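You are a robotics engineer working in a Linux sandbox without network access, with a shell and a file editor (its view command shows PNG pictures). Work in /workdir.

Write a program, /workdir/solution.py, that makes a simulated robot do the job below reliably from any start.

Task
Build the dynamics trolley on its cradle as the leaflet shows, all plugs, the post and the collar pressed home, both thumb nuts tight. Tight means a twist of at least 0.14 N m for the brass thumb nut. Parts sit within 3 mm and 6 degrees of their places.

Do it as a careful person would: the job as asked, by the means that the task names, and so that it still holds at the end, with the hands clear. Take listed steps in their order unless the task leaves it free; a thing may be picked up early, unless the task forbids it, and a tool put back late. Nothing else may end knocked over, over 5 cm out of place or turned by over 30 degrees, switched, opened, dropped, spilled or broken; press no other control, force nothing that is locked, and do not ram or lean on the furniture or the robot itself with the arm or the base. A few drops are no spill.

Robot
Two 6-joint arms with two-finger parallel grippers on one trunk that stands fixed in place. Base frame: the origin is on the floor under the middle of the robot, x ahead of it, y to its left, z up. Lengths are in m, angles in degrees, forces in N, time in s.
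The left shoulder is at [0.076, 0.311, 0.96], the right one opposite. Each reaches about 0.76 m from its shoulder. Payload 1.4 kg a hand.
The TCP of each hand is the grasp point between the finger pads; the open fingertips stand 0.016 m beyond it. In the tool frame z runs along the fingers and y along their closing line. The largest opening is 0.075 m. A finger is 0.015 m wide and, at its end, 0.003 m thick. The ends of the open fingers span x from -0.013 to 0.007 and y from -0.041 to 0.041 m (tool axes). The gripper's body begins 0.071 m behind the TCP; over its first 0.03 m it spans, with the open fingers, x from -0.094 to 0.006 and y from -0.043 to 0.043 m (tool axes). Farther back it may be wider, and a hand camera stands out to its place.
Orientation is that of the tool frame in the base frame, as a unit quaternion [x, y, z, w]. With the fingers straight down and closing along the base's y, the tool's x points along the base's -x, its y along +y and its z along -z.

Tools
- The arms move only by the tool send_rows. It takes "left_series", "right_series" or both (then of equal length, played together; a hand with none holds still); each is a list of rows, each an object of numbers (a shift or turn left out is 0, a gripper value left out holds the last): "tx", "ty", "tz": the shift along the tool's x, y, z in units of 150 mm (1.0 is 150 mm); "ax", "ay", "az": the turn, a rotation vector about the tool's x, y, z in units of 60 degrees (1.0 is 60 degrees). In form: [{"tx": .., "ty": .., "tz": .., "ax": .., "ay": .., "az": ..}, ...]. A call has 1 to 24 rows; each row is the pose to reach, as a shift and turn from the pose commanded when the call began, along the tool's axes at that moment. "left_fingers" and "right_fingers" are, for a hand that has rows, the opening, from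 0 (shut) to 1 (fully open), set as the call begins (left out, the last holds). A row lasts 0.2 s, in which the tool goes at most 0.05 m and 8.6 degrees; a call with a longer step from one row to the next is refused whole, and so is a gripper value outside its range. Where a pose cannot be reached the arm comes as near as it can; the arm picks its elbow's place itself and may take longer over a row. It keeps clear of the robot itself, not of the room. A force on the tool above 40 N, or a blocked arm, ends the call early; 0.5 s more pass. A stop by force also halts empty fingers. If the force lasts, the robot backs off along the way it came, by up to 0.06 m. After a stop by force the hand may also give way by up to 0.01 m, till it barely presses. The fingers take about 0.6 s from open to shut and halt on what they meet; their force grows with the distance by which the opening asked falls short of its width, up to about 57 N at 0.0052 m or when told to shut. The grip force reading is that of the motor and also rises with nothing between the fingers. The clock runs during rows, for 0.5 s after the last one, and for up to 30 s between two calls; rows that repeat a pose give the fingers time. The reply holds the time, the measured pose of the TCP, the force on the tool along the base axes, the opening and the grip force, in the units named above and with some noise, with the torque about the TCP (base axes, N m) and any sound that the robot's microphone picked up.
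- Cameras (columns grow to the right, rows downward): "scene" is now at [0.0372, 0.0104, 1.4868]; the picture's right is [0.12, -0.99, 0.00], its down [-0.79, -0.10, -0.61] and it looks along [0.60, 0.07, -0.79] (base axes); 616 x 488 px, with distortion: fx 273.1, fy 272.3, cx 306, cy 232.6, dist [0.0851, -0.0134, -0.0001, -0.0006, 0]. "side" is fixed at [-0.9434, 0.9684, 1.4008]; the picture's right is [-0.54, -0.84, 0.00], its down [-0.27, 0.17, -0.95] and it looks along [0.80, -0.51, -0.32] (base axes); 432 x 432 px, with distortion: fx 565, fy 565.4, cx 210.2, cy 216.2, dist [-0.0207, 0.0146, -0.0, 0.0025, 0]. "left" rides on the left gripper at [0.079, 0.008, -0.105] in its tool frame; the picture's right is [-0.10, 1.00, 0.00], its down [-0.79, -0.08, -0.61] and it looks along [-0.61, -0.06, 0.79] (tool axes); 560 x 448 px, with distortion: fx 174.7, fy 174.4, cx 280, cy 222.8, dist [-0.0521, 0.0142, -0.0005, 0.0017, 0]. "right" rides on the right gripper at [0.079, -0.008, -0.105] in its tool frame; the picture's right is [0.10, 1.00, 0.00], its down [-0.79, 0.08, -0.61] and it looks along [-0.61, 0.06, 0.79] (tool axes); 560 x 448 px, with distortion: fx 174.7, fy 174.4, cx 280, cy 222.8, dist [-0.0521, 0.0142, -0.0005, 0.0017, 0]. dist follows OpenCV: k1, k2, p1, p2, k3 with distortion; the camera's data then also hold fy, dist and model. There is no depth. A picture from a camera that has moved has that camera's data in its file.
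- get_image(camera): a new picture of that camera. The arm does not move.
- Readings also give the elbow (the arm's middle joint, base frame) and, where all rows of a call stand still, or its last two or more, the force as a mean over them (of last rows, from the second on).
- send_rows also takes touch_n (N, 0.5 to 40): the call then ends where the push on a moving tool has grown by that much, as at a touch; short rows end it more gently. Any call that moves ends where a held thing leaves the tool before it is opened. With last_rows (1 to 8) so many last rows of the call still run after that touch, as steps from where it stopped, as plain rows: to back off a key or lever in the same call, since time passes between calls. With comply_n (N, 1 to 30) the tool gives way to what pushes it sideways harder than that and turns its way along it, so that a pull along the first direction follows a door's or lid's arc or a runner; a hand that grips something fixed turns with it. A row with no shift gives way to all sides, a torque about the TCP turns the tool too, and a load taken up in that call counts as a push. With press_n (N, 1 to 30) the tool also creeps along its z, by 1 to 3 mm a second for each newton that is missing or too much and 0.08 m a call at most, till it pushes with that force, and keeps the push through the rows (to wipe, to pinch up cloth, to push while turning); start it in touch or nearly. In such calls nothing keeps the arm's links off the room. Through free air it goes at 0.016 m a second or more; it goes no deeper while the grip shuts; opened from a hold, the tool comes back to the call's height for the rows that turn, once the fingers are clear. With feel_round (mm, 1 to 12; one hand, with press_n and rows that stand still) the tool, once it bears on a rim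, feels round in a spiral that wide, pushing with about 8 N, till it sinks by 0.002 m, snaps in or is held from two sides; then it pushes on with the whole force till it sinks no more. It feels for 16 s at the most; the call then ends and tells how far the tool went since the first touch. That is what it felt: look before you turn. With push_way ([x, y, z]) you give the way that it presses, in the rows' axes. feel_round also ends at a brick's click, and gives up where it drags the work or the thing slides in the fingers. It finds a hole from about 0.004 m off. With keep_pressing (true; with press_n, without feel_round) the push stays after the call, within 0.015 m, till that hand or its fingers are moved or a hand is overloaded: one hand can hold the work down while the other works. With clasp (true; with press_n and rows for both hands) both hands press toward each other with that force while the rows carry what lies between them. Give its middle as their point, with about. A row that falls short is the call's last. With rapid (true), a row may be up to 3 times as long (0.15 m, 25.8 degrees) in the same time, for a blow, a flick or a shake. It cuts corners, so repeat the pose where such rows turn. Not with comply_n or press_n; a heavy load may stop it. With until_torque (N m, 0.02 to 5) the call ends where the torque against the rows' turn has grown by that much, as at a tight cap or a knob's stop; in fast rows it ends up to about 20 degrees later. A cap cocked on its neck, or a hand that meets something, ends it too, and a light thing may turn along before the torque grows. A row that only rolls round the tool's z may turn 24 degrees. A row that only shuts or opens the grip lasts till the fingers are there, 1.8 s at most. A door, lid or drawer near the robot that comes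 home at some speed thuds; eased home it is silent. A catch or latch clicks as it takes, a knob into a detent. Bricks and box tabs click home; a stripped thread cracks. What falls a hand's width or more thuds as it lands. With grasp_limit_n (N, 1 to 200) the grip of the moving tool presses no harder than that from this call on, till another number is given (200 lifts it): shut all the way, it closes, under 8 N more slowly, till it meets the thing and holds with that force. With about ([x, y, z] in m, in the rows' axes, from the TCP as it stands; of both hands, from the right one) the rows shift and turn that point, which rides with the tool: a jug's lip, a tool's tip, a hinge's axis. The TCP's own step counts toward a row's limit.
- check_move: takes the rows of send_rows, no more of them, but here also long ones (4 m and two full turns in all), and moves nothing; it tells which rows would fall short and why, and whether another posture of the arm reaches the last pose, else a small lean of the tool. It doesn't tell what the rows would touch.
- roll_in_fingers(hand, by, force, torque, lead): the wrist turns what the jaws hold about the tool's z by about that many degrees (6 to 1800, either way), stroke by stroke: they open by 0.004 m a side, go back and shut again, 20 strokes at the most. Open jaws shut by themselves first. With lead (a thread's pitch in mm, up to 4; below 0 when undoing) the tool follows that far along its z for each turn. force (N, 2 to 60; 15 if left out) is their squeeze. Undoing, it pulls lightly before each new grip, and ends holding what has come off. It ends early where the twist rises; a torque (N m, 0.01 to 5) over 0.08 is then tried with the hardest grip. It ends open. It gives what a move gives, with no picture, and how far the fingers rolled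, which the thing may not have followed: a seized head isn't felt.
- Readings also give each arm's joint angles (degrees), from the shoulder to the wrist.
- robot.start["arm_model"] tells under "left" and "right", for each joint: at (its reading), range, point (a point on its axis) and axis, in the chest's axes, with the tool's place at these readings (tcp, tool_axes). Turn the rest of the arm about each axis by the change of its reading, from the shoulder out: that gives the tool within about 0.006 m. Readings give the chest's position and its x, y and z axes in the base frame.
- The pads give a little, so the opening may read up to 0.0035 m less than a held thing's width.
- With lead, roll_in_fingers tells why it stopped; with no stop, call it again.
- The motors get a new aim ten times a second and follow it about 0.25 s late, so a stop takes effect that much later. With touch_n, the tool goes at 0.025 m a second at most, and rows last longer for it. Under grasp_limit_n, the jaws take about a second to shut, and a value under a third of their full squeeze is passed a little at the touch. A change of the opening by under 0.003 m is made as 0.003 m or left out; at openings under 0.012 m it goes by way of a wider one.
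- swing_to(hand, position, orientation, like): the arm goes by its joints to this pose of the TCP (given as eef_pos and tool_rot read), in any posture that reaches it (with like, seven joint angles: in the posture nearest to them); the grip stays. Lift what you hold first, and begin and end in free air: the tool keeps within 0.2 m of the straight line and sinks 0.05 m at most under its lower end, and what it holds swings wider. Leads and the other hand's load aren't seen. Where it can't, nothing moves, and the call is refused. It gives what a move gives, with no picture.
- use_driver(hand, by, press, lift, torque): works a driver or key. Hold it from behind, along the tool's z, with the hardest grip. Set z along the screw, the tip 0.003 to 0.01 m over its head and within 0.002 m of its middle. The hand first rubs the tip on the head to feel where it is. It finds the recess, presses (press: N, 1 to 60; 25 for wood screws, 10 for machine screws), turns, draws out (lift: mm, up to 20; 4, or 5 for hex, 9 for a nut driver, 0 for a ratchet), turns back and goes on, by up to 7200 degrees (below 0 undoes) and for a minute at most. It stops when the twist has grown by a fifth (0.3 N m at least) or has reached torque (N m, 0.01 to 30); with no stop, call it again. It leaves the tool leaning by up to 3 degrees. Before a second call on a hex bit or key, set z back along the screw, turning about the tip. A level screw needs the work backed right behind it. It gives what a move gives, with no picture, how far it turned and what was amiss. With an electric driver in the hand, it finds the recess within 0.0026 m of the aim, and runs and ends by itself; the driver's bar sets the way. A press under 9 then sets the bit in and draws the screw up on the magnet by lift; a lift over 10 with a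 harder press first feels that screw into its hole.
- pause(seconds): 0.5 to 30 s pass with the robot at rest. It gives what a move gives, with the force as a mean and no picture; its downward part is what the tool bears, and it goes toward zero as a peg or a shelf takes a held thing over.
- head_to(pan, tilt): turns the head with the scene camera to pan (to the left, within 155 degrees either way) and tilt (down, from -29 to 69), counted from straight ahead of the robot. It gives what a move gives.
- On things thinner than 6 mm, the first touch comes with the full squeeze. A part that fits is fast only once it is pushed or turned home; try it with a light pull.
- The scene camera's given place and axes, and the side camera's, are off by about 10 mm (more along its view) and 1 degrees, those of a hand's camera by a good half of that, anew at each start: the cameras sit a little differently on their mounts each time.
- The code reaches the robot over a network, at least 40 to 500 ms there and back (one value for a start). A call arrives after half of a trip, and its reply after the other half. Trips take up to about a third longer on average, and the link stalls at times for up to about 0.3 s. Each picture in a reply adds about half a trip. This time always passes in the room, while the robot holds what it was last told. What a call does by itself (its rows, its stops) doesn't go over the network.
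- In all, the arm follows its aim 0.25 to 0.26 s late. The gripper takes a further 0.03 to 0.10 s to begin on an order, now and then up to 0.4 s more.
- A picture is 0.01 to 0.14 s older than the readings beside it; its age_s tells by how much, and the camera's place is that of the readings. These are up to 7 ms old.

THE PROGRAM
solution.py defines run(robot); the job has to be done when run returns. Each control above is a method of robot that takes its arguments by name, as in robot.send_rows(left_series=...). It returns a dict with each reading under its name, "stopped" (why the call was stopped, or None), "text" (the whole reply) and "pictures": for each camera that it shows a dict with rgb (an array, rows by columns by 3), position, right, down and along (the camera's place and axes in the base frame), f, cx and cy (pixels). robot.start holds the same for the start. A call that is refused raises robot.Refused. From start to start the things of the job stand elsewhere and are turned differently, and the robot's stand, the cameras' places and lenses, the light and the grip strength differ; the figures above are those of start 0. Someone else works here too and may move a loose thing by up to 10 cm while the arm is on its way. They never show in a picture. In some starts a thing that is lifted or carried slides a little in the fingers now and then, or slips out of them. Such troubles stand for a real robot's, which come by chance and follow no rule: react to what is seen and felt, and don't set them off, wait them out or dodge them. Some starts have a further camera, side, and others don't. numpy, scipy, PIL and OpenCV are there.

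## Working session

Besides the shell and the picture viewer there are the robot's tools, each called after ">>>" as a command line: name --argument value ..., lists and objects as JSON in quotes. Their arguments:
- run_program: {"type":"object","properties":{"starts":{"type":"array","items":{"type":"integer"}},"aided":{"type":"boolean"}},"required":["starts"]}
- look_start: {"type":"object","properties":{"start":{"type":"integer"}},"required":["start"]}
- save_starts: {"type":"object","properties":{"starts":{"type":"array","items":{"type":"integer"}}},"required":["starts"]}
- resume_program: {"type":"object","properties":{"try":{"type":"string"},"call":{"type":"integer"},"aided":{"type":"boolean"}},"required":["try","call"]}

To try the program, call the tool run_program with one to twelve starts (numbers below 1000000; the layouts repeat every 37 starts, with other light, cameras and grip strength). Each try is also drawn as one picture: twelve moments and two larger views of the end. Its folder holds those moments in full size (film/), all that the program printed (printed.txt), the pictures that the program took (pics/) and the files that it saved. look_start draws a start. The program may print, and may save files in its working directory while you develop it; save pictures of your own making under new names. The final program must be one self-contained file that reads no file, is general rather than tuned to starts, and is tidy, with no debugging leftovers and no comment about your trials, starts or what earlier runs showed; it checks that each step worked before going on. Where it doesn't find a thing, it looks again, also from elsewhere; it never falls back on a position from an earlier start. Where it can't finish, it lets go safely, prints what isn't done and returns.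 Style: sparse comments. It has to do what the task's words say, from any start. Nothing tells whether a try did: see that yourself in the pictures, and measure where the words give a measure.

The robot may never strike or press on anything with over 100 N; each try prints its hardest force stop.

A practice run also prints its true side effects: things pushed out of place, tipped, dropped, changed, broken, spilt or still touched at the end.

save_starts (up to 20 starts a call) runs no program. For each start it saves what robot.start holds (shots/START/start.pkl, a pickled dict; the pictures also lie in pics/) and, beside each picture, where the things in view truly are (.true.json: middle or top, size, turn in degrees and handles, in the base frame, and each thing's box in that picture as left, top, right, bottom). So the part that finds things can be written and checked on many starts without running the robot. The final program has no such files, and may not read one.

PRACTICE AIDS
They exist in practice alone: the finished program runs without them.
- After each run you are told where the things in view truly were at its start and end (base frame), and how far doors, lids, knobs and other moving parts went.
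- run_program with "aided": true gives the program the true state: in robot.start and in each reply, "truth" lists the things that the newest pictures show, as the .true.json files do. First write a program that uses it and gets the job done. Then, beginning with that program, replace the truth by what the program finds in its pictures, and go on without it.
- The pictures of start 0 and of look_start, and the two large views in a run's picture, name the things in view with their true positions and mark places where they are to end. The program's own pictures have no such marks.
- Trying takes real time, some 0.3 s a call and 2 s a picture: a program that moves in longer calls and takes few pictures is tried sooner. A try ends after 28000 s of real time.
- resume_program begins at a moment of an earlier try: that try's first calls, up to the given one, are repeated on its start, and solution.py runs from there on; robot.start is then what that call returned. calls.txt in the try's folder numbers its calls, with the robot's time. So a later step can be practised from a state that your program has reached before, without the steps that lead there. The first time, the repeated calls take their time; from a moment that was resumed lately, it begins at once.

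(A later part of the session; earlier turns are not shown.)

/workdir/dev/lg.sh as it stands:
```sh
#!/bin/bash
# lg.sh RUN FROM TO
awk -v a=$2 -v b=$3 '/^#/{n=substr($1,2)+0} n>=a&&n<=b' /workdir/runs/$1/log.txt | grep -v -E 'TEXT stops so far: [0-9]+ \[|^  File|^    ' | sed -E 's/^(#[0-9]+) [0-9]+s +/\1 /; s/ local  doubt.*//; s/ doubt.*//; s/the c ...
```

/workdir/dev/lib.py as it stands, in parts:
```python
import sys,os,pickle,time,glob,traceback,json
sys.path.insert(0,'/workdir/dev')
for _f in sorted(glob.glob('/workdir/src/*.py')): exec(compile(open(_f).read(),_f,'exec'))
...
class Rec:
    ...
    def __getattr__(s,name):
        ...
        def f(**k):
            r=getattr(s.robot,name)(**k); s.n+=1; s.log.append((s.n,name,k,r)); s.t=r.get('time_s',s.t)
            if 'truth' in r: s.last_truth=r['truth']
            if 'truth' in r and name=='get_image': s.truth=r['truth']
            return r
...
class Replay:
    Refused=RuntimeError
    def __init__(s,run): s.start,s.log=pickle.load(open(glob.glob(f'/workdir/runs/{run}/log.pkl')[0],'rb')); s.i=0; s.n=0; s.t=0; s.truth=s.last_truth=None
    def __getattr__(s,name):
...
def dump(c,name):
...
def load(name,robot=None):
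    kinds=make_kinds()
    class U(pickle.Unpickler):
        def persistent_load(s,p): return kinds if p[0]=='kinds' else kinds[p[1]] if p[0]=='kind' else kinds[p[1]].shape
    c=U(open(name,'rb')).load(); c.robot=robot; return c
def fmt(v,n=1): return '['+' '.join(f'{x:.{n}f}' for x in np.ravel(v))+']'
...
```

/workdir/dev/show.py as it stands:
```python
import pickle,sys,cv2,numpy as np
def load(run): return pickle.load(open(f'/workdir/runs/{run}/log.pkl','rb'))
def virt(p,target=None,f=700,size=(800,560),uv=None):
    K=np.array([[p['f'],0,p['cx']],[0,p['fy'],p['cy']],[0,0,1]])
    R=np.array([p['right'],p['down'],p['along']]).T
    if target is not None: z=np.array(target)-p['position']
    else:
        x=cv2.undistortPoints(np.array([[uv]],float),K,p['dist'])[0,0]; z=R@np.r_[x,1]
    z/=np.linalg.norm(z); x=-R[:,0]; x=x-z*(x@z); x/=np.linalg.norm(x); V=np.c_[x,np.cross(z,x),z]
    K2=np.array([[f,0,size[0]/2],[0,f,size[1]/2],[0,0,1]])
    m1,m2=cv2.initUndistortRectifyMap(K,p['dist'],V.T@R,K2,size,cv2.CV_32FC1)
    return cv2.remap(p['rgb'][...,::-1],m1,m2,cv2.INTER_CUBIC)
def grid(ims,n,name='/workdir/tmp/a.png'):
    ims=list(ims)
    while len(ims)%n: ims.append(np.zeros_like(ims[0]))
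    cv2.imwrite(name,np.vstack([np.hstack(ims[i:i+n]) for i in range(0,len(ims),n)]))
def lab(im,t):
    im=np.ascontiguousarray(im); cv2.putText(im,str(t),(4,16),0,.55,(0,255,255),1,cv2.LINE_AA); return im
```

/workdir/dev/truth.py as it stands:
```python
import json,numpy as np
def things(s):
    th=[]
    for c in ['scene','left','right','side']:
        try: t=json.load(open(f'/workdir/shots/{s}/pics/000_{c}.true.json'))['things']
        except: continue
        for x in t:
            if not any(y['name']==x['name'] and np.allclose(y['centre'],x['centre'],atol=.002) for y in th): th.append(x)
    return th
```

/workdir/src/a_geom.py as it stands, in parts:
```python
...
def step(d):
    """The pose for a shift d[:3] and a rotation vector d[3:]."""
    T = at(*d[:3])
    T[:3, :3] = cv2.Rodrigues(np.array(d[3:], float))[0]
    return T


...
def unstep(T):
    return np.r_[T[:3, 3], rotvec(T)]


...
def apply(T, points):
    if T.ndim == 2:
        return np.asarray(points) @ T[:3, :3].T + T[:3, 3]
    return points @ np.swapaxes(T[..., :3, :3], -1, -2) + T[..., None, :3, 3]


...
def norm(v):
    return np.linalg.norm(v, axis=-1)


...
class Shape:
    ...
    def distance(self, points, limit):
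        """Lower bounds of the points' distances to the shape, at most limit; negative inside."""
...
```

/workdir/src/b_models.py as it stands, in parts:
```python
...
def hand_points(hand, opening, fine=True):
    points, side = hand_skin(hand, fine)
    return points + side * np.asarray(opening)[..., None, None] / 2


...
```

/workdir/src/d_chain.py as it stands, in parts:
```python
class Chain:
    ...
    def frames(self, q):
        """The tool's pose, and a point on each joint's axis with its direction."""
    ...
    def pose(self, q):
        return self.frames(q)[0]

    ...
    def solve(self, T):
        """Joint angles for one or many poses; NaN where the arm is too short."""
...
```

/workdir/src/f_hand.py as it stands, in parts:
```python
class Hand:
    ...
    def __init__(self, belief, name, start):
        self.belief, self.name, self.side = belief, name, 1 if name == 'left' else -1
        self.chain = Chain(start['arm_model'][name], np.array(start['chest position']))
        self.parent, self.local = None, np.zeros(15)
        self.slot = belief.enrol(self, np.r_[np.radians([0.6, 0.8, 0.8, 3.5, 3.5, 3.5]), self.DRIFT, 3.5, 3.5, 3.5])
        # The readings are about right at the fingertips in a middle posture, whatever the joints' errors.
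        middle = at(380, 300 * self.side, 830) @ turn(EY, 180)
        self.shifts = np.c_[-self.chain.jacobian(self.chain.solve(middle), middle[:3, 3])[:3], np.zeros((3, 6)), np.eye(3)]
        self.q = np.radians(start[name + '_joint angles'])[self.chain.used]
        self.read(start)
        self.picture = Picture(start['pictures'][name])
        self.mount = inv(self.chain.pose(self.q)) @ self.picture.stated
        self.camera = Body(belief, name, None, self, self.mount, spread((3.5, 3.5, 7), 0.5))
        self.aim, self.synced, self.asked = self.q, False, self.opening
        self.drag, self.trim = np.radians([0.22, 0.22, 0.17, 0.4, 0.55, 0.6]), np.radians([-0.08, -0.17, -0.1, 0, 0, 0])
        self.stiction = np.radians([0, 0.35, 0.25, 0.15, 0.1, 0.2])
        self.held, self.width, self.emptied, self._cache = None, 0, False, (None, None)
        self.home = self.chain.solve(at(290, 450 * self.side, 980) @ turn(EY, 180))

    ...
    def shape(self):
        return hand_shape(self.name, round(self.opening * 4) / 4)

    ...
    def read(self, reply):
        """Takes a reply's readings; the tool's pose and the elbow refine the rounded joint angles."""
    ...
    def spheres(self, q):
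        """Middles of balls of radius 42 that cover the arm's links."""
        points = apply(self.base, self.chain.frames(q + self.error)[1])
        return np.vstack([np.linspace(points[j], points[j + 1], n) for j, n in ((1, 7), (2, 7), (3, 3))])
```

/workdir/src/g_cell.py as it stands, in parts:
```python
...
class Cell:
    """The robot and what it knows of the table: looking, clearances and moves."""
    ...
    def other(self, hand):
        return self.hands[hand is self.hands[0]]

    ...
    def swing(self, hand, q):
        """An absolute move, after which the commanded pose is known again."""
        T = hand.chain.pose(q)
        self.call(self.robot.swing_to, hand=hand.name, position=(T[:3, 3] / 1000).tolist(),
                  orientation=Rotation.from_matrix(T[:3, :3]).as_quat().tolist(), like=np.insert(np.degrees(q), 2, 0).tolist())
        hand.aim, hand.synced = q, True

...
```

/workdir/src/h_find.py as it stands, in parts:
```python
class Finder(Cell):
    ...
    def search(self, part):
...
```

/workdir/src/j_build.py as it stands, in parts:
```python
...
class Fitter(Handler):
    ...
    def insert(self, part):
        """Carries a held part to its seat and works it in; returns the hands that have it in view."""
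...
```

```bash
cd /workdir; cat > tmp/drift.py <<'E'
import sys; sys.path.insert(0,'/workdir/dev')
from lib import *
def joints(run):
    d=glob.glob(f'/workdir/runs/{run}')[0]
    st,log=pickle.load(open(d+'/log.pkl','rb'))
    class R: start=st
    c=Cell(R); out=[]
    cmd={}; sc=np.repeat([150,np.pi/3],3); since={}
    for n,name,k,r in log:
        if name=='get_image': continue
        for h in c.hands:
            q0=h.q; h.read(r)
            if name=='swing_to' and k['hand']==h.name:
                T=at(*np.array(k['position'])*1000); T[:3,:3]=Rotation.from_quat(k['orientation']).as_matrix(); cmd[h.name]=T; since[h.name]=n
            if h.name+'_series' in k and h.name in cmd:
                rows=k[h.name+'_series']; Ts=[cmd[h.name]@step(np.array([w.get(x,0) for x in ('tx','ty','tz','ax','ay','az')])*sc) for w in rows]; cmd[h.name]=Ts[-1]
                if 'out of reach' in r['text'] or r['stopped']: cmd.pop(h.name); continue
                dq=np.degrees(h.q-q0)
                if len(rows)>5 and np.degrees(h.q[2])<45 and abs(dq[2])>5: print(run,n,since[h.name],h.name[0],len(rows),'q',fmt(np.degrees(h.q),0),'dq',fmt(dq,0),'aim-q',fmt(np.degrees(h.chain.solve(Ts[-1])-h.q),2))
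for s in (23,0,1,4,7,26): joints(f'025_start{s}')
E
python3 tmp/drift.py | cut -c1-170 | head -70
```

```text
025_start23 14 2 r 11 q [54 60 33 72 98 -35] dq [23 24 -46 -1 -5 -2] aim-q [-0.04 0.12 1.71 -0.81 -0.78 -0.62]
025_start23 31 19 r 10 q [54 58 36 71 98 -35] dq [22 20 -39 -2 -7 -2] aim-q [0.08 1.55 -1.00 -0.26 -0.62 -0.44]
025_start0 14 2 r 16 q [57 62 40 60 117 -69] dq [41 18 -19 -17 28 -43] aim-q [0.01 1.58 -1.48 -0.26 1.13 -0.48]
025_start0 25 1 l 24 q [10 57 37 80 80 -24] dq [45 7 -28 17 -15 -77] aim-q [0.05 1.30 -1.18 0.49 -0.48 -1.19]
025_start0 245 2 r 7 q [27 63 41 53 54 -59] dq [-0 -1 -8 8 0 -0] aim-q [0.08 -2.54 1.44 0.07 0.23 0.06]
025_start0 379 2 r 16 q [27 62 43 60 65 -63] dq [30 16 -35 4 2 31] aim-q [-0.16 -1.30 0.04 -0.68 0.53 0.44]
025_start0 434 2 r 7 q [26 65 35 65 64 -63] dq [-0 -0 -7 8 -0 -0] aim-q [-0.15 1.57 -2.02 1.45 0.09 -0.08]
025_start0 547 205 l 14 q [21 58 39 80 110 81] dq [3 13 -27 30 18 75] aim-q [0.35 1.93 -1.91 1.66 0.83 1.21]
025_start0 692 205 l 11 q [32 61 35 70 115 60] dq [5 12 -26 26 25 59] aim-q [0.25 2.55 -2.99 2.11 0.93 0.94]
025_start0 706 205 l 18 q [23 65 38 66 63 -63] dq [-9 4 -7 6 -53 -123] aim-q [-0.37 1.39 -0.85 0.97 -0.34 -0.63]
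025_start0 710 205 l 17 q [23 65 38 66 63 -63] dq [-9 4 -8 7 -54 -123] aim-q [-0.53 1.47 -0.89 1.05 -0.73 -0.65]
025_start0 714 205 l 17 q [23 65 38 66 63 -63] dq [-9 4 -8 7 -54 -123] aim-q [-0.59 1.60 -1.41 1.66 -0.63 -0.67]
025_start0 718 205 l 17 q [23 64 40 65 63 -63] dq [-9 3 -6 6 -53 -123] aim-q [-0.43 2.37 -2.86 2.52 -0.64 -0.96]
025_start0 725 205 l 18 q [23 64 40 65 63 -63] dq [-9 3 -6 5 -54 -123] aim-q [-0.60 2.12 -2.59 2.31 -0.85 -0.94]
025_start0 727 205 l 18 q [32 61 45 60 116 60] dq [10 -3 6 -5 54 123] aim-q [0.26 1.38 -0.81 0.95 0.81 1.14]
025_start0 729 205 l 18 q [23 65 39 66 63 -63] dq [-9 3 -6 6 -53 -123] aim-q [-0.55 1.77 -1.55 1.56 -0.83 -0.90]
025_start0 733 205 l 18 q [23 65 39 66 63 -63] dq [-9 4 -8 7 -54 -123] aim-q [-0.52 1.89 -1.70 1.71 -0.52 -0.61]
025_start0 737 205 l 18 q [23 64 39 65 63 -63] dq [-9 4 -7 6 -54 -123] aim-q [-0.55 2.18 -2.21 1.98 -0.84 -0.90]
025_start0 743 205 l 18 q [23 65 39 66 62 -63] dq [-9 4 -8 7 -54 -123] aim-q [-0.45 1.62 -1.54 1.57 -0.73 -0.78]
025_start0 747 205 l 18 q [23 65 38 66 63 -63] dq [-9 4 -9 7 -54 -124] aim-q [-0.49 1.62 -1.19 1.33 -0.63 -0.39]
025_start0 751 205 l 18 q [23 65 38 66 63 -63] dq [-9 4 -8 7 -53 -123] aim-q [-0.55 1.75 -1.16 1.26 -0.96 -0.83]
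025_start0 755 205 l 17 q [23 65 38 66 63 -63] dq [-9 5 -9 7 -54 -123] aim-q [-0.38 1.63 -1.05 1.23 -0.60 -0.51]
025_start0 761 205 l 18 q [23 65 38 66 62 -64] dq [-9 4 -7 6 -54 -123] aim-q [-0.44 1.48 -1.04 1.08 -0.72 -0.38]
025_start0 767 205 l 18 q [23 65 40 65 63 -63] dq [-9 3 -6 5 -53 -123] aim-q [-0.58 2.15 -2.38 2.35 -0.89 -0.82]
025_start0 774 205 l 18 q [23 64 40 65 63 -63] dq [-9 3 -5 5 -53 -123] aim-q [-0.52 2.47 -2.59 2.39 -0.79 -0.62]
025_start0 779 205 l 18 q [23 65 40 65 63 -63] dq [-9 4 -7 6 -54 -123] aim-q [-0.53 2.11 -2.23 2.21 -0.68 -0.67]
025_start0 839 2 r 23 q [41 59 44 36 89 -5] dq [26 52 -96 25 -38 -57] aim-q [0.00 -0.76 0.40 -1.62 -0.78 -0.75]
025_start0 893 2 r 7 q [40 61 38 39 87 -5] dq [-0 -0 -8 9 -0 -0] aim-q [-0.01 -0.14 -0.96 1.17 -0.03 0.06]
025_start0 952 2 r 23 q [41 58 42 39 90 -5] dq [27 42 -93 51 -3 -3] aim-q [0.04 -1.33 0.73 -2.12 -0.54 -0.70]
025_start0 1041 2 r 10 q [40 58 36 44 89 -6] dq [-0 1 -12 12 -0 -0] aim-q [0.05 1.83 -3.02 1.45 -0.05 0.12]
025_start0 1136 205 l 24 q [14 60 24 84 82 15] dq [-5 8 -27 17 1 113] aim-q [-0.17 0.88 -1.11 -0.01 0.45 1.05]
025_start0 1157 205 l 24 q [14 61 25 85 82 15] dq [-5 8 -25 18 1 113] aim-q [-0.18 0.49 -0.93 -0.18 0.46 1.31]
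025_start0 1198 205 l 18 q [9 68 32 61 68 15] dq [38 59 -63 -16 -22 43] aim-q [0.18 1.26 -0.73 -0.80 -0.64 0.76]
025_start1 28 1 l 13 q [52 64 39 59 77 -38] dq [25 19 -18 -7 -0 -29] aim-q [0.47 0.83 1.10 -1.57 0.68 0.63]
025_start1 132 2 r 24 q [54 65 41 51 73 -31] dq [82 56 -53 -25 -17 -2] aim-q [-0.55 0.96 -0.69 -0.59 -0.93 -0.56]
025_start4 9 1 l 12 q [57 55 42 74 105 -47] dq [36 14 -28 -1 1 -14] aim-q [0.02 1.89 -1.30 -0.11 0.69 -0.45]
025_start4 30 1 l 13 q [52 63 42 57 78 -36] dq [23 15 -11 -10 -0 -29] aim-q [0.64 1.72 -0.96 -0.07 0.78 0.45]
025_start4 343 2 r 22 q [44 64 39 67 78 -45] dq [54 26 -53 7 5 64] aim-q [-0.33 -1.64 -0.11 -0.50 0.38 0.38]
025_start4 436 2 r 7 q [43 65 34 71 77 -45] dq [-0 1 -10 10 0 0] aim-q [0.20 0.93 0.02 0.32 -0.29 -0.17]
025_start4 493 1 l 19 q [39 59 42 76 89 99] dq [50 37 -36 -2 -0 94] aim-q [-0.21 -2.75 0.63 -0.94 0.12 0.55]
025_start4 514 1 l 7 q [39 57 44 75 89 105] dq [-0 -0 -8 8 0 -0] aim-q [0.10 1.42 -1.41 1.15 -0.06 -0.04]
025_start4 548 2 r 7 q [38 59 37 77 91 -6] dq [-0 0 -10 10 0 0] aim-q [0.12 1.42 -0.91 0.93 -0.14 -0.08]
025_start4 672 1 l 7 q [43 58 41 76 89 -47] dq [-0 -1 -8 9 0 0] aim-q [0.22 1.99 -1.75 1.00 -0.05 0.52]
025_start7 14 2 r 12 q [57 58 37 79 106 -43] dq [33 26 -46 4 6 -1] aim-q [-0.37 1.03 -0.28 0.24 0.76 -0.83]
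025_start7 649 2 r 7 q [47 65 34 49 66 -33] dq [-0 -1 -10 9 -0 -0] aim-q [-0.05 -1.49 1.69 -0.26 -0.03 0.03]
025_start7 917 652 r 7 q [35 58 41 80 92 69] dq [0 -1 -8 8 -0 0] aim-q [-0.04 1.84 -1.98 1.45 -0.00 0.06]
025_start7 1488 1351 r 19 q [46 63 38 55 71 -35] dq [37 33 -70 19 10 38] aim-q [0.07 1.84 -2.04 -0.17 0.29 0.25]
025_start7 1510 1351 r 7 q [46 62 36 57 70 -35] dq [-0 0 -9 9 -0 0] aim-q [-0.03 1.63 -1.38 1.03 -0.03 -0.03]
025_start7 1544 1351 r 7 q [53 55 44 76 108 -92] dq [0 -0 -9 9 -0 -0] aim-q [-0.07 1.38 -1.20 1.02 0.09 0.05]
025_start7 1558 1351 r 22 q [44 56 41 60 69 -38] dq [51 15 -41 1 8 53] aim-q [-0.05 -1.50 -0.21 -0.66 0.50 0.58]
025_start26 29 1 l 23 q [50 65 38 70 84 -40] dq [29 72 -18 -4 11 -55] aim-q [0.20 -2.12 0.49 -1.03 0.33 -0.34]
025_start26 149 1 l 10 q [37 65 38 73 93 37] dq [-1 17 -32 28 -4 -1] aim-q [-0.44 0.98 -2.08 1.34 -1.10 -0.61]
025_start26 234 1 l 11 q [37 68 33 76 93 37] dq [-2 21 -40 33 -4 -1] aim-q [-0.57 0.10 0.23 0.53 -0.56 -0.47]
```

```bash
cd /workdir; cat > solution.py <<'E'
import sys; sys.path.insert(0,'/workdir/dev')
from lib import *
import re
def run(robot):
    c=Cell(robot); rnd=np.random.default_rng(0); out=[]
    for h in c.hands: c.swing(h,h.q)
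    sc=np.repeat([150,np.pi/3],3)
    def check(h,path):
        back=inv(h.chain.pose(h.aim))
        rows=[dict(zip(('tx','ty','tz','ax','ay','az'),(unstep(back@h.chain.pose(q))/sc).tolist())) for q in path]
        try: r=robot.check_move(**{h.name+'_series':rows})
        except robot.Refused as e: print('refused',e); return
        out.append((h.name,np.array(path),c.other(h).aim.copy(),r['text']))
        if len(out) in (1,2,3,205): print(list(r),r['text'][:900])
    L,R=c.hands
    for h in c.hands: c.swing(h,np.radians([-50,10,95,75,90,0])*[h.side*-1,1,1,1,1,1]*[1,1,1,1,1,1]) if False else None
    for h in c.hands: c.swing(h,h.home)
    print(np.degrees(L.home),np.degrees(R.home),L.chain.points,L.chain.axes)
    for k in range(200):
        h=c.hands[k%2]
        while True:
            q=np.radians([0,rnd.uniform(-20,85),rnd.uniform(25,150),rnd.uniform(-40,85),rnd.uniform(30,150),rnd.uniform(-120,120)])
            T=h.chain.pose(q)
            if 745<T[2,3]<1100 and T[0,3]>200 and T[2,2]<0.3: break
        path=list(np.linspace(h.aim,q+np.radians([25,0,0,0,0,0]),5)[1:])+[q+np.radians([a,0,0,0,0,0]) for a in np.linspace(40,97,20)]
        check(h,path)
    for m in range(8):
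        o=c.hands[m%2]; h=c.other(o)
        c.swing(h,h.home)
        while True:
            q=np.radians([rnd.uniform(20,55),rnd.uniform(0,65),rnd.uniform(40,140),rnd.uniform(-40,85),rnd.uniform(50,130),rnd.uniform(-120,120)])
            T=o.chain.pose(q)
            if 900<T[2,3]<1050 and 300<T[0,3]<520 and abs(T[1,3])<100 and T[2,2]<-0.2: break
        c.swing(o,q)
        for k in range(40):
            while True:
                q=np.radians([0,rnd.uniform(-20,85),rnd.uniform(25,150),rnd.uniform(-40,85),rnd.uniform(30,150),rnd.uniform(-120,120)])
                T=h.chain.pose(q)
                if 780<T[2,3]<1100 and T[0,3]>330 and T[2,2]<0.3: break
            path=list(np.linspace(h.aim,q-np.radians([10,0,0,0,0,0]),5)[1:])+[q+np.radians([a,0,0,0,0,0]) for a in np.linspace(5,62,20)]
            check(h,path)
    pickle.dump((robot.start,out),open('chk.pkl','wb'))
E
```

```text
(no output)
```

>>> run_program --starts '[7]' --aided true

```text
start 7: the program ran to its end; ended at 196 s after 540 calls; force stops 0; side effects: none; picture: runs/026_start7/film.png
truly, at the start (base frame, m): wheel set middle [0.323, 0.441, 0.785], turned -90.0 degrees; wheel set middle [0.323, 0.363, 0.785], turned -90.0 degrees; ballast block middle [0.433, 0.425, 0.772], turned -90.0 degrees; trolley deck middle [0.498, 0.365, 0.779], turned -90.0 degrees; brass mass middle [0.359, -0.187, 0.776], turned 177.0 degrees; brass mass middle [0.355, -0.267, 0.776], turned 177.0 degrees; red mass middle [0.351, -0.347, 0.777], turned 177.0 degrees; timing card middle [0.49, -0.274, 0.789], turned -93.0 degrees; axle keeper middle [0.249, 0.23, 0.749], turned 123.0 degrees; brass thumb nut middle [0.284, -0.179, 0.769], turned 177.0 degrees; axle keeper middle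 [0.345, 0.223, 0.749], turned -169.0 degrees; brass thumb nut middle [0.281, -0.244, 0.769], turned 177.0 degrees; mass post middle [0.276, -0.348, 0.778], turned 177.0 degrees; grip collar middle [0.278, -0.298, 0.769], turned 177.0 degrees; card clip middle [0.429, -0.186, 0.773], turned -93.0 degrees; red buffer middle [0.421, -0.345, 0.766], turned -93.0 degrees
truly, at the end (base frame, m): wheel set middle [0.323, 0.441, 0.785], turned -90.0 degrees; wheel set middle [0.323, 0.363, 0.785], turned -90.0 degrees; ballast block middle [0.433, 0.425, 0.772], turned -90.0 degrees; trolley deck middle [0.498, 0.365, 0.779], turned -90.0 degrees; brass mass middle [0.359, -0.187, 0.776], turned 177.0 degrees; brass mass middle [0.355, -0.267, 0.776], turned 177.0 degrees; red mass middle [0.351, -0.347, 0.777], turned 177.0 degrees; timing card middle [0.49, -0.274, 0.789], turned -93.0 degrees; axle keeper middle [0.249, 0.23, 0.749], turned 123.0 degrees; brass thumb nut middle [0.284, -0.179, 0.769], turned 177.0 degrees; axle keeper middle [0.345, 0.223, 0.749], turned -169.0 degrees; brass thumb nut middle [0.281, -0.244, 0.769], turned 177.0 degrees; mass post middle [0.276, -0.348, 0.778], turned 177.0 degrees; grip collar middle [0.278, -0.298, 0.769], turned 177.0 degrees; card clip middle [0.429, -0.186, 0.773], turned -93.0 degrees; red buffer middle [0.421, -0.345, 0.766], turned -93.0 degrees
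[-28.69   8.75  95.15  76.09  90.   -28.7 ] [-28.68   8.73  95.17  76.1   89.99 -28.68] [[  60.    300.    919.1 ]
 [  79.98  299.96  960.  ]
 [  80.05  299.96 1224.  ]
 [ 325.02  299.99 1283.96]
 [ 398.96  299.99 1323.42]
 [ 434.32  300.04 1283.93]] [[ 0.  0. -1.]
 [-0.  1.  0.]
 [-0.  1. -0.]
 [-0.  1. -0.]
 [ 0.  0.  1.]
 [-1.  0.  0.]]
['stopped', 'text', 'left hand would fall short', 'truth', 'pictures'] left hand would fall short: row 14, 15, 16, 17, 18, 19, 20, 21, 22, 23, 24 (row 14: the arm would meet the other arm; short by 0.007 m and 1.0 degrees; no clear posture reaches the last pose from here; it does with the tool turned by [-8.0, 3.0, 12.0] degrees about the base axes)
['stopped', 'text', 'right hand would fall short', 'truth', 'pictures'] right hand would fall short: row 14, 15, 16, 17, 18, 19, 20, 21, 22, 23, 24 (row 14: the arm would meet the robot's body; short by 0.013 m and 3.0 degrees; no clear posture reaches the last pose from here)
['stopped', 'text', 'left hand would fall short', 'truth', 'pictures'] left hand would fall short: row 19, 20, 21, 22, 23, 24 (row 19: the arm would meet the robot's body; short by 0.026 m and 2.0 degrees; no clear posture reaches the last pose from here)
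['stopped', 'text', 'right hand would fall short', 'truth', 'pictures'] right hand would fall short: row 17, 18, 19, 20, 21, 22, 23, 24 (row 17: the arm would meet the other arm; short by 0.017 m and 2.0 degrees; no clear posture reaches the last pose from here)
```

```bash
cd /workdir; cat > tmp/chk.py <<'E'
import sys; sys.path.insert(0,'/workdir/dev')
from lib import *
import re
st,out=pickle.load(open('runs/026_start7/chk.pkl','rb'))
class R: start=st
c=Cell(R); H={h.name:h for h in c.hands}
rows=[]
for name,path,oq,text in out:
    m=re.search(r'\(row (\d+): ([^;]*);',text)
    if not m: rows.append((name,path,oq,24,'ok')); continue
    rows.append((name,path,oq,int(m[1])-1,m[2]))
print(collections.Counter(r[4] for r in rows))
if __name__=='__main__':
  for name,path,oq,k,why in rows:
    if 'body' in why and k>4:
        h=H[name]; q=(path[k]+path[k-1])/2; T,p,_=h.chain.frames(q); s=np.array([1,h.side,1])
        print(name[0],fmt(np.degrees(q),0),'elbow',fmt(p[2]*s,0),'j3',fmt(p[3]*s,0),'tcp',fmt(T[:3,3]*s,0))
E
python3 tmp/chk.py | sort -k3 -n | awk 'NR%3==1' | head -50
```

```text
l [86 -20 108 56 69 86] elbow [56 368 1209] j3 [71 125 1274] tcp [-22 -2 1098]
l [86 -19 128 22 82 24] elbow [56 364 1210] j3 [71 114 1183] tcp [40 -38 996]
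l [90 -16 146 30 40 -43] elbow [59 355 1213] j3 [61 128 1103] tcp [-47 88 901]
r [80 -11 116 16 40 -4] elbow [55 328 1219] j3 [97 80 1212] tcp [-5 -74 1080]
r [92 -5 97 57 132 87] elbow [60 304 1223] j3 [49 57 1277] tcp [124 -63 1082]
Counter({'the arm would meet the other arm': 296, "the arm would meet the robot's body": 135, 'ok': 77, 'joint 4 at its end (1 is at the shoulder)': 4, 'joint 6 at its end (1 is at the shoulder)': 4, 'the arm is stretched': 3, "the arm can't take that pose from this posture": 1})
l [90 6 132 -18 88 -88] elbow [60 253 1223] j3 [62 45 1079] tcp [101 -162 956]
l [90 9 93 60 60 -49] elbow [61 237 1221] j3 [63 -15 1225] tcp [8 -57 993]
r [96 9 110 -5 131 -63] elbow [54 237 1220] j3 [31 -4 1152] tcp [154 -168 1063]
r [50 10 141 12 76 27] elbow [101 251 1220] j3 [211 117 1037] tcp [186 55 805]
l [74 12 136 -15 111 -107] elbow [80 226 1218] j3 [128 54 1040] tcp [268 -78 903]
l [63 14 139 -21 61 35] elbow [99 226 1216] j3 [175 80 1025] tcp [144 -82 859]
l [96 16 107 77 112 -32] elbow [51 208 1214] j3 [28 -29 1131] tcp [123 71 938]
r [90 18 97 26 73 33] elbow [61 199 1211] j3 [63 -49 1162] tcp [-8 -163 963]
r [54 19 136 -26 33 -60] elbow [122 213 1209] j3 [213 86 1011] tcp [195 -95 869]
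r [84 20 114 -11 47 60] elbow [72 192 1209] j3 [97 -26 1085] tcp [-28 -174 975]
l [72 23 102 47 100 56] elbow [100 181 1202] j3 [174 -41 1110] tcp [171 -52 865]
l [60 24 135 -29 115 69] elbow [125 189 1200] j3 [198 65 993] tcp [316 -69 826]
r [56 26 140 -29 74 98] elbow [134 188 1198] j3 [199 89 975] tcp [211 -89 817]
l [50 28 113 35 50 119] elbow [152 188 1193] j3 [279 34 1040] tcp [195 -79 866]
r [48 31 112 42 67 106] elbow [164 183 1186] j3 [292 38 1025] tcp [208 -24 814]
r [50 32 125 -7 47 113] elbow [162 176 1184] j3 [258 60 982] tcp [210 -108 845]
l [60 34 102 70 91 -29] elbow [146 154 1178] j3 [254 -30 1043] tcp [203 102 843]
r [60 34 90 71 74 82] elbow [145 155 1178] j3 [266 -49 1092] tcp [158 -39 879]
l [86 37 80 76 35 56] elbow [71 123 1172] j3 [86 -122 1114] tcp [-75 -76 985]
l [68 39 121 19 137 -66] elbow [128 128 1166] j3 [180 -4 957] tcp [312 65 798]
r [54 40 121 31 149 22] elbow [173 147 1162] j3 [253 39 949] tcp [316 180 789]
l [63 42 94 61 97 -51] elbow [150 127 1158] j3 [249 -63 1024] tcp [253 47 808]
r [66 43 89 64 108 -60] elbow [143 117 1152] j3 [235 -84 1029] tcp [280 30 825]
r [40 46 118 29 31 40] elbow [223 166 1142] j3 [319 86 924] tcp [170 5 800]
l [54 50 138 -9 149 -111] elbow [192 121 1130] j3 [208 99 879] tcp [351 183 756]
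l [50 51 121 -30 43 85] elbow [204 125 1124] j3 [262 54 889] tcp [203 -113 765]
l [80 52 74 -23 117 6] elbow [98 74 1121] j3 [136 -156 1026] tcp [240 -351 934]
l [74 54 51 81 71 78] elbow [122 75 1116] j3 [190 -168 1112] tcp [90 -164 896]
r [54 56 111 75 122 -27] elbow [202 108 1107] j3 [270 17 882] tcp [235 240 822]
l [68 58 84 1 118 83] elbow [150 72 1098] j3 [222 -112 941] tcp [311 -228 745]
l [78 60 68 33 128 -87] elbow [114 58 1093] j3 [163 -166 988] tcp [309 -191 818]
r [63 64 65 60 57 -33] elbow [179 72 1076] j3 [284 -130 968] tcp [189 -100 749]
r [66 69 61 -7 36 -56] elbow [171 57 1053] j3 [264 -148 939] tcp [224 -334 806]
r [68 72 60 11 91 113] elbow [159 48 1043] j3 [241 -160 926] tcp [265 -323 746]
r [63 73 53 38 40 80] elbow [186 58 1035] j3 [293 -148 936] tcp [170 -247 791]
r [72 76 30 63 80 79] elbow [147 39 1026] j3 [227 -200 1016] tcp [171 -258 789]
```

```bash
cd /workdir; cat > tmp/chk2.py <<'E'
exec(open('tmp/chk.py').read().split("if __name__")[0])
bad=[];good=[]
for name,path,oq,k,why in rows:
    h=H[name]
    if 'body' in why and k>4 and np.degrees(path[k][0])<66: bad.append((h,path[k],path[k-1]))
print(len(bad))
for h,q,g in bad:
    T=h.chain.pose(q); P=apply(T,hand_points(h.name,75)); P=P[P[:,2]<900]; S=h.spheres(q); s=np.array([1,h.side,1])
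    S2=S[7:]; lowS=S2[S2[:,2]<930]
    k=P[:,0].argmin() if len(P) else None
    mast=norm(S[:,:2]-(30,0)).min()
    print(h.name[0],fmt(np.degrees(q),0),'mast',round(mast),'hand',fmt(P[k]*s,0) if len(P) else '', 'link',fmt(lowS[lowS[:,0].argmin()]*s,0) if len(lowS) else '','tcp',fmt(T[:3,3]*s,0))
E
python3 tmp/chk2.py | sort -t't' -k2 | head -70
```

```text
45
r [64 64 65 60 57 -33] mast 158 hand [136 -95 756] link [279 -148 928] tcp [178 -103 749]
l [64 40 123 -31 68 -29] mast 158 hand [144 -144 848] link [235 -58 923] tcp [227 -137 756]
r [64 73 53 38 40 80] mast 159 hand [130 -223 770] link [294 -180 906] tcp [156 -250 791]
r [64 33 107 2 60 98] mast 159 hand [141 -183 851] link  tcp [168 -198 881]
l [64 74 36 81 51 -40] mast 159 hand [143 -138 807] link [301 -194 926] tcp [184 -140 795]
l [64 50 108 -29 100 57] mast 159 hand [145 -136 788] link [223 -34 928] tcp [294 -197 759]
l [64 42 94 61 97 -51] mast 159 hand [147 -25 839] link  tcp [247 42 808]
l [64 14 139 -21 61 35] mast 159 hand [68 43 883] link  tcp [134 -84 859]
l [62 34 114 47 108 -62] mast 167 hand [149 48 830] link [232 -24 921] tcp [266 102 796]
r [61 34 90 71 74 82] mast 172 hand [124 -7 875] link  tcp [149 -42 879]
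l [61 34 102 70 91 -29] mast 172 hand [139 -8 867] link  tcp [198 98 843]
l [61 24 135 -29 115 69] mast 172 hand [143 -56 836] link  tcp [306 -76 826]
l [61 48 108 -34 80 44] mast 172 hand [157 -98 805] link  tcp [275 -210 789]
r [58 26 140 -29 74 98] mast 185 hand [116 -37 900] link  tcp [200 -92 817]
r [58 42 108 17 43 -49] mast 185 hand [141 -93 877] link [287 -63 912] tcp [185 -85 762]
r [58 53 80 64 69 30] mast 185 hand [150 -72 791] link [308 -96 914] tcp [177 -39 796]
l [58 63 55 70 37 -39] mast 185 hand [156 -127 846] link  tcp [195 -136 830]
r [58 34 118 -6 56 84] mast 185 hand [159 -122 797] link  tcp [182 -139 830]
l [56 22 120 48 63 -110] mast 193 hand [118 85 897] link  tcp [190 37 808]
r [56 32 106 33 42 22] mast 193 hand [120 -98 886] link  tcp [148 -72 866]
r [56 19 136 -26 33 -60] mast 193 hand [137 -22 899] link  tcp [185 -98 869]
r [55 31 129 -19 47 -64] mast 197 hand [143 -50 865] link  tcp [232 -91 788]
r [55 69 58 78 43 65] mast 197 hand [149 -91 818] link [347 -110 914] tcp [176 -124 819]
r [55 56 111 75 122 -27] mast 197 hand [150 159 771] link [235 50 812] tcp [233 235 822]
l [55 50 138 -9 149 -111] mast 197 hand [153 92 808] link [200 99 921] tcp [348 175 756]
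r [55 40 121 31 149 22] mast 197 hand [157 165 837] link [253 24 909] tcp [313 173 789]
r [55 61 63 74 53 95] mast 197 hand [161 -111 832] link [348 -111 915] tcp [198 -133 826]
r [55 59 99 27 31 68] mast 198 hand [104 -62 753] link [271 -2 922] tcp [134 -91 765]
r [53 25 139 -11 57 51] mast 205 hand [82 57 887] link  tcp [157 -28 795]
l [52 38 99 66 47 -22] mast 208 hand [112 12 873] link  tcp [149 23 854]
l [52 51 121 -30 43 85] mast 208 hand [133 -22 861] link [247 61 929] tcp [193 -116 765]
l [52 28 113 35 50 119] mast 208 hand [142 -75 867] link  tcp [185 -82 866]
r [52 19 143 4 82 -48] mast 208 hand [148 37 837] link  tcp [234 92 751]
r [52 19 135 2 110 16] mast 208 hand [154 131 845] link  tcp [293 73 782]
r [52 32 125 -7 47 113] mast 208 hand [160 -103 830] link  tcp [199 -111 845]
r [52 10 141 12 76 27] mast 209 hand [89 131 888] link  tcp [179 52 805]
r [50 31 112 42 67 106] mast 216 hand [159 -12 810] link  tcp [199 -28 814]
r [49 20 141 7 148 37] mast 220 hand [157 181 820] link  tcp [320 195 810]
r [49 21 134 19 140 64] mast 220 hand [159 111 811] link  tcp [315 161 794]
l [47 27 133 0 37 -118] mast 227 hand [157 51 830] link [293 51 928] tcp [231 -43 798]
r [47 25 112 52 63 50] mast 227 hand [157 59 843] link  tcp [174 23 861]
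l [43 43 107 74 38 80] mast 240 hand [115 16 894] link [317 60 889] tcp [150 -0 873]
r [43 38 113 40 34 106] mast 240 hand [156 -41 863] link [335 43 902] tcp [197 -48 851]
r [41 46 118 29 31 40] mast 246 hand [135 26 777] link [314 79 924] tcp [162 2 800]
r [38 45 116 46 34 107] mast 255 hand [154 -0 827] link [331 88 892] tcp [192 -9 812]
Counter({'the arm would meet the other arm': 296, "the arm would meet the robot's body": 135, 'ok': 77, 'joint 4 at its end (1 is at the shoulder)': 4, 'joint 6 at its end (1 is at the shoulder)': 4, 'the arm is stretched': 3, "the arm can't take that pose from this posture": 1})
```

```bash
cd /workdir; cat > tmp/chk3.py <<'E'
exec(open('tmp/chk.py').read().split("if __name__")[0])
res=[]
for name,path,oq,k,why in rows:
    h=H[name]; o=c.other(h)
    if 'other arm' in why and k>4:
        q=path[k]; mine,theirs=h.spheres(q),o.spheres(oq); T,U=h.chain.pose(q),o.chain.pose(oq)
        D=norm(mine[:,None]-theirs)-84; i,j=np.unravel_index(D.argmin(),D.shape)
        a=h.shape.distance(apply(inv(T),theirs),200)-42; b=o.shape.distance(apply(inv(U),mine),200)-42
        hh=o.shape.distance(apply(inv(U)@T,hand_points(h.name,75)),200).min()
        res.append((min(D.min(),a.min(),b.min(),hh),D.min(),i,j,min(a.min(),b.min()),a.argmin() if a.min()<b.min() else b.argmin(),hh))
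res=np.array(sorted(res)); print(len(res)); print(np.percentile(res[:,0],[10,50,75,90,95,100]))
print(res[-40:].round(0))
E
python3 tmp/chk3.py
```

```text
Counter({'the arm would meet the other arm': 296, "the arm would meet the robot's body": 135, 'ok': 77, 'joint 4 at its end (1 is at the shoulder)': 4, 'joint 6 at its end (1 is at the shoulder)': 4, 'the arm is stretched': 3, "the arm can't take that pose from this posture": 1})
296
[-24.62 -11.51  -3.27   3.67   7.57  47.89]
[[  1. 119.   9.  16.   1.  12.  50.]
 [  1.  79.  13.  16.   1.  13.  25.]
 [  1.   3.  16.  16.  11.  16.   1.]
 [  2. 144.  16.  16.   2.  16.  28.]
 [  2.  88.  10.  16.   2.  13.  34.]
 [  3.   9.  16.  16.   3.  16.   6.]
 [  3.  79.  11.  16.   3.  12.  28.]
 [  3.  90.  12.  16.   3.  15.   7.]
 [  3.  54.  16.  12.   3.  15.  12.]
 [  3. 104.  13.  16.   3.  16.  31.]
 [  4.  84.  13.  16.   4.  16.  45.]
 [  4.   7.  16.  16.   4.  16.  42.]
 [  5. 138.  15.  16.   5.  16.  51.]
 [  6.  57.  13.  16.   6.  16.  34.]
 [  6.  89.  16.  16.   6.  16.   7.]
 [  6. 102.  16.  16.   6.  16.  14.]
 [  6. 106.   8.  16.   6.  11.  89.]
 [  7.  87.   9.  16.   7.  10.  65.]
 [  7.  82.  12.  16.   7.  16.  29.]
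 [  7. 160.  16.  16.   7.  16.  50.]
 [  7.  69.  15.  16.   7.  16.  36.]
 [  7.  74.  15.  16.   7.  16.  41.]
 [  7.  49.  16.  16.   7.  13.  14.]
 [  7.  97.  11.  16.   7.  16.  33.]
 [  7. 136.  11.  16.   7.  13.  46.]
 [  8. 130.  11.  16.   8.  15.  40.]
 [  9. 120.  13.  16.   9.  16.  55.]
 [  9. 114.  16.  16.   9.  16.  47.]
 [  9. 121.  16.  11.   9.  16.  47.]
 [  9.  69.  16.   3.   9.   1. 188.]
 [ 10. 141.  16.  16.  10.  16.  48.]
 [ 11.  24.  12.  11.  11.  11.  68.]
 [ 13. 102.  16.  16.  13.  13.  15.]
 [ 15. 118.  16.   2.  15.   0. 200.]
 [ 15. 146.  10.  16.  15.  15.  50.]
 [ 18. 105.  13.  16.  18.  16.  57.]
 [ 19. 159.  11.  16.  19.  12.  73.]
 [ 19. 102.  16.   3.  19.   0. 200.]
 [ 29. 153.  10.  16.  29.  15.  57.]
 [ 48. 113.  16.   4.  48.   2. 170.]]
```

```bash
cd /workdir; bash dev/lg.sh 025_start7 89 260 | cut -c1-130
```

```text
#89 DONE 1 wheel set
#89 PLAN ballast 1.5 [('l', 60, 10)] 1s
#91 look l board 0.63 ballast 0.68
#93 look l board 0.80 ballast 0.64
#98 closed 59.6/60.0 [-0.5 0.5 0.8][0.1 -0.2 0]
#99 look l board 0.66 ballast 0.51
#106 locate lr 0.46 moved [-0.2 0.4 -0.4][1.3 -0.2 -0.1] T[-2.0 -2.8 0.5]/1 
#109 locate lr 0.56 moved [0 0 -0.2][-1.0 -0.1 -0.1] T[-2.0 -3.8 0]/5 
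#110 ready [0.8 0.8 15.7]6 T[0.3 -3.9 15.6]/7 F[7 -5 -3]
#111 sunk [-4.8 4.1 6.2]8 T[-4.7 -0.9 6.6]/8 F[-4 3 -1]
#113 pushed False [-4.9 3.4 6.8]8 T[-4.7 -0.9 6.6]/8 F[-3 2 -4]
#121 felt False 8 [-12.3 3.2 8.3]10 T[-8.7 -0.9 7.6]/10 F[-4 4 -1]
#123 pushed False [-10.4 3.8 9.2]10 T[-7.7 -0.9 7.6]/10 F[-5 3 -4]
#123 ENTER ballast (0, 2.5) False lean 5 2
#125 sunk [-6.9 1.8 17.7]8 T[-5.7 -2.9 15.6]/9 F[6 -4 -4]
#127 locate lr 0.45 moved [0.1 -0.3 0.3][-2.2 0 0.2] T[-2.5 -3.5 0.7]/9 
#130 locate lr 0.45 moved [0 0.5 -0.2][3.2 -0.3 -0.4] T[-2.5 -3.4 0.2]/8 
#136 settle 2.54 in 6
#136 ready [4.9 -3.9 15.6]10 T[1.0 -6.0 15.7]/9 F[-3 2 -1]
#137 sunk [2.2 -1.6 6.6]9 T[-2.0 -4.0 6.7]/8 F[-4 3 1]
#139 pushed False [3.7 -0.3 6.9]9 T[-2.0 -4.0 6.7]/8 F[-1 1 -3]
#147 felt False 8 [6.7 -10.8 7.5]10 T[2.0 -12.0 7.7]/9 F[-6 4 1]
#149 pushed False [7.8 -9.1 7.5]10 T[2.0 -12.0 7.7]/9 F[-2 2 -4]
#149 ENTER ballast (2.5, 5.5) False lean 19 2
#151 sunk [12.0 -10.7 18.5]12 T[6.0 -14.0 17.7]/10 F[-1 0 -5]
#153 locate lr 0.56 moved [0.1 -0.1 0.2][-0.2 0.1 0.4] T[-1.9 -3.6 0]/10 
#156 locate lr 0.55 moved [-0.2 -0.3 0.2][-0.8 0.1 -0.1] T[-1.4 -4.2 -0.1]/5 
#160 ready [0.5 0.6 14.9]6 T[0 -4.9 13.7]/7 F[-0 0 -4]
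#161 sunk [-2.3 1.9 7.1]7 T[-2.0 -2.9 6.7]/8 F[-3 0 0]
#163 pushed False [-1.8 0.2 8.9]7 T[0 -3.9 7.7]/8 F[-5 4 -3]
#171 felt False 8 [-6.0 0.8 8.3]9 T[-1.0 -3.9 5.7]/10 F[-4 4 -1]
#173 pushed False [-4.5 1.3 8.8]9 T[-1.0 -3.9 5.7]/10 F[-3 2 -3]
#173 ENTER ballast (1.5, 3.5) False lean 6 2
#175 sunk [1.3 -1.8 25.2]6 T[3.0 -6.9 22.7]/7 F[6 -3 -2]
#177 locate lr 0.49 moved [0.1 -0.1 0][-2.2 0.2 0.5] T[-2.1 -4.7 0.3]/7 
#180 locate lr 0.45 moved [0 0.3 0][2.2 -0.2 -0.5] T[-2.4 -4.6 0.4]/8 
#186 ready [5.1 -4.0 15.8]9 T[0.7 -7.0 15.7]/8 F[-1 1 -3]
#187 sunk [1.7 -2.3 6.5]7 T[-1.3 -5.0 6.7]/7 F[-2 3 1]
#189 pushed False [3.0 -1.3 6.7]7 T[-1.3 -5.0 6.7]/7 F[-3 2 -3]
#197 felt False 8 [6.4 -11.1 7.4]9 T[2.7 -13.0 7.7]/9 F[-5 3 -0]
#199 pushed False [7.9 -9.7 7.8]9 T[2.7 -13.0 7.7]/8 F[-3 2 -3]
#199 ENTER ballast (3.5, 7.5) False lean 18 2
#201 sunk [11.9 -12.1 19.1]11 T[5.7 -15.0 18.7]/10 F[1 -1 -5]
#201 TROUBLE Trouble the ballast does not go in insert217<bring31<fit74
Fitting the ballast, attempt 1: the ballast does not go in.
#206 PLAN ballast 0.5 [('l', 60, 20)] 0s
#211 locate lr 0.56 moved [0 -0.7 0.8][-0.9 0.3 0.7] T[-2.1 -4.8 -0.3]/1 
#214 locate lr 0.48 moved [0 0.2 -0.3][-0.5 0.2 -0.2] T[-2.0 -4.5 -0.6]/4 
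#217 ready [-0.2 0.9 14.5]6 T[-1.6 -4.0 14.7]/6 F[4 -3 -2]
#218 sunk [-3.7 3.2 7.0]7 T[-4.6 -2.0 6.7]/7 F[-6 4 -0]
#220 pushed False [-4.0 2.5 7.2]7 T[-4.6 -2.0 6.7]/7 F[-4 2 -4]
#228 felt False 8 [-9.6 7.1 8.3]9 T[-6.6 3.0 7.7]/8 F[-3 4 -1]
#230 pushed False [-7.2 8.6 8.5]9 T[-6.6 3.0 7.7]/8 F[-4 2 -3]
#230 ENTER ballast (0, 2.5) False lean 5 2
#232 sunk [-2.0 5.6 19.5]7 T[-2.6 0 17.7]/7 F[4 -2 -4]
#234 locate lr 0.43 moved [-0.1 -0.7 0.4][-4.0 -0.2 0] T[-2.0 -5.1 -0.5]/7 
#237 locate lr 0.41 moved [0 0.9 -0.5][4.3 -0.3 -0.4] T[-2.3 -4.2 0.8]/10 
#243 settle 2.81 in 6
#243 ready [4.6 -4.0 15.9]10 T[0.3 -7.0 15.8]/10 F[-1 1 -4]
#244 sunk [2.0 -2.4 7.4]9 T[-1.7 -6.0 7.8]/9 F[-4 4 0]
#246 pushed False [2.5 -1.7 7.3]9 T[-1.7 -6.0 7.8]/9 F[-1 1 -2]
#254 felt False 8 [8.0 -8.1 8.3]10 T[4.3 -11.0 7.8]/10 F[-4 4 1]
#256 pushed False [8.6 -7.4 8.4]10 T[4.3 -11.0 7.8]/10 F[2 0 -2]
#256 ENTER ballast (2.5, 5.5) False lean 21 2
#258 sunk [12.0 -9.9 17.8]11 T[6.3 -13.0 17.8]/11 F[1 -0 -4]
#260 locate lr 0.49 moved [0.1 0.2 0.2][0.8 -0.2 0.2] T[-2.1 -4.5 0.4]/11 
```

```bash
cd /workdir; cat > tmp/tr.py <<'E'
import sys,pickle,glob
st,log=pickle.load(open(glob.glob(f'/workdir/runs/{sys.argv[1]}')[0]+'/log.pkl','rb'))
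a,b=int(sys.argv[2]),int(sys.argv[3]); names=sys.argv[4].split(','); last=None
for n,name,k,r in log:
    if a<=n<=b and 'truth' in r:
        s=' '.join(f"{t['name'][:5]}{[round(x*1000) for x in t['centre']]}y{t['yaw']:.0f}t{t['tilt']}" for t in r['truth'] if any(x in t['name'] for x in names))
        if s!=last: print(n,name[:4],s)
        last=s
E
python3 tmp/tr.py 025_start7 105 165 wheel,ballast; python3 tmp/tr.py 025_start7 352 364 wheel,ballast
```

```text
105 get_ wheel[437, -38, 786]y89t11 wheel[438, 138, 786]y90t11 balla[436, 50, 809]y-91t1
107 send wheel[437, -38, 786]y89t11 wheel[438, 138, 786]y90t11 balla[446, 45, 805]y-90t5
110 send wheel[437, -38, 786]y89t11 wheel[438, 138, 786]y90t11 balla[440, 49, 805]y-90t7
111 send wheel[437, -38, 786]y89t11 wheel[438, 138, 786]y90t11 balla[435, 52, 796]y-90t8
114 send wheel[437, -38, 786]y89t11 wheel[438, 138, 786]y90t11 balla[436, 53, 796]y-90t8
115 send wheel[437, -38, 786]y89t11 wheel[438, 138, 786]y90t11 balla[435, 52, 796]y-90t8
116 send wheel[437, -38, 786]y89t11 wheel[438, 138, 786]y90t11 balla[435, 53, 796]y-90t9
118 send wheel[437, -38, 786]y89t11 wheel[438, 138, 786]y90t11 balla[435, 57, 796]y-90t9
119 send wheel[437, -38, 786]y89t11 wheel[438, 138, 786]y90t11 balla[433, 53, 797]y-90t9
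120 send wheel[437, -38, 786]y89t11 wheel[438, 138, 786]y90t11 balla[433, 54, 796]y-90t10
121 send wheel[437, -38, 786]y89t11 wheel[438, 138, 786]y90t11 balla[431, 52, 797]y-90t10
123 send wheel[437, -38, 786]y89t11 wheel[438, 138, 786]y90t11 balla[432, 52, 797]y-90t10
125 send wheel[437, -38, 786]y89t11 wheel[438, 138, 786]y90t11 balla[434, 50, 805]y-90t9
126 get_ wheel[437, -38, 786]y89t11 wheel[438, 138, 786]y90t11 balla[435, 50, 809]y-90t9
128 send wheel[437, -38, 786]y89t11 wheel[438, 138, 786]y90t11 balla[435, 53, 809]y-89t7
129 get_ wheel[437, -38, 786]y89t11 wheel[438, 138, 786]y90t11 balla[435, 53, 809]y-89t8
131 send wheel[437, -38, 786]y89t11 wheel[438, 138, 786]y90t11 balla[436, 49, 802]y-90t8
132 send wheel[437, -38, 786]y89t11 wheel[438, 138, 786]y90t11 balla[442, 46, 804]y-90t9
133 send wheel[437, -38, 786]y89t11 wheel[438, 138, 786]y90t11 balla[440, 47, 804]y-90t9
134 send wheel[437, -38, 786]y89t11 wheel[438, 138, 786]y90t11 balla[441, 47, 805]y-90t9
137 send wheel[437, -38, 786]y89t11 wheel[438, 138, 786]y90t11 balla[438, 49, 796]y-90t8
140 send wheel[437, -38, 786]y89t11 wheel[438, 138, 786]y90t11 balla[440, 50, 796]y-89t8
141 send wheel[437, -38, 786]y89t11 wheel[438, 138, 786]y90t11 balla[440, 50, 796]y-90t8
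142 send wheel[437, -38, 786]y89t11 wheel[438, 138, 786]y90t11 balla[440, 50, 796]y-89t8
143 send wheel[437, -38, 786]y89t11 wheel[439, 138, 786]y90t11 balla[440, 48, 796]y-90t8
144 send wheel[437, -38, 786]y89t11 wheel[439, 138, 786]y90t11 balla[441, 48, 796]y-90t8
145 send wheel[437, -38, 786]y89t11 wheel[439, 138, 786]y90t11 balla[441, 47, 796]y-90t8
147 send wheel[437, -38, 786]y89t11 wheel[439, 138, 786]y90t11 balla[442, 41, 797]y-90t9
150 send wheel[437, -38, 786]y89t11 wheel[439, 138, 786]y90t11 balla[443, 41, 797]y-90t9
151 send wheel[437, -38, 786]y89t11 wheel[439, 138, 786]y90t11 balla[446, 39, 807]y-90t10
152 get_ wheel[437, -38, 786]y89t11 wheel[439, 138, 786]y90t11 balla[445, 39, 807]y-90t10
153 get_ wheel[437, -38, 786]y89t11 wheel[439, 138, 786]y90t11 balla[446, 39, 807]y-90t10
154 send wheel[438, -39, 786]y89t11 wheel[439, 137, 786]y90t11 balla[449, 42, 804]y-90t5
155 get_ wheel[438, -39, 786]y89t11 wheel[439, 137, 786]y90t11 balla[450, 43, 803]y-90t5
157 send wheel[438, -39, 786]y89t11 wheel[439, 137, 786]y90t11 balla[443, 48, 806]y-90t7
158 send wheel[438, -39, 786]y89t11 wheel[439, 137, 786]y90t11 balla[441, 48, 813]y-90t6
159 send wheel[438, -39, 786]y89t11 wheel[439, 137, 786]y90t11 balla[440, 49, 802]y-90t7
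160 send wheel[438, -39, 786]y89t11 wheel[439, 137, 786]y90t11 balla[440, 48, 803]y-90t7
161 send wheel[438, -39, 786]y89t11 wheel[439, 137, 786]y90t11 balla[438, 50, 796]y-90t8
163 send wheel[438, -39, 786]y89t11 wheel[439, 137, 786]y90t11 balla[440, 49, 797]y-90t8
164 send wheel[438, -39, 786]y89t11 wheel[439, 137, 786]y90t11 balla[440, 50, 796]y-90t8
352 send wheel[438, -38, 786]y89t11 wheel[439, 138, 786]y90t11 balla[439, 49, 796]y90t7
356 send wheel[437, -38, 786]y90t11 wheel[439, 138, 786]y90t11 balla[439, 51, 792]y90t7
357 send wheel[437, -38, 786]y90t11 wheel[439, 138, 786]y90t11 balla[438, 50, 789]y89t0
```

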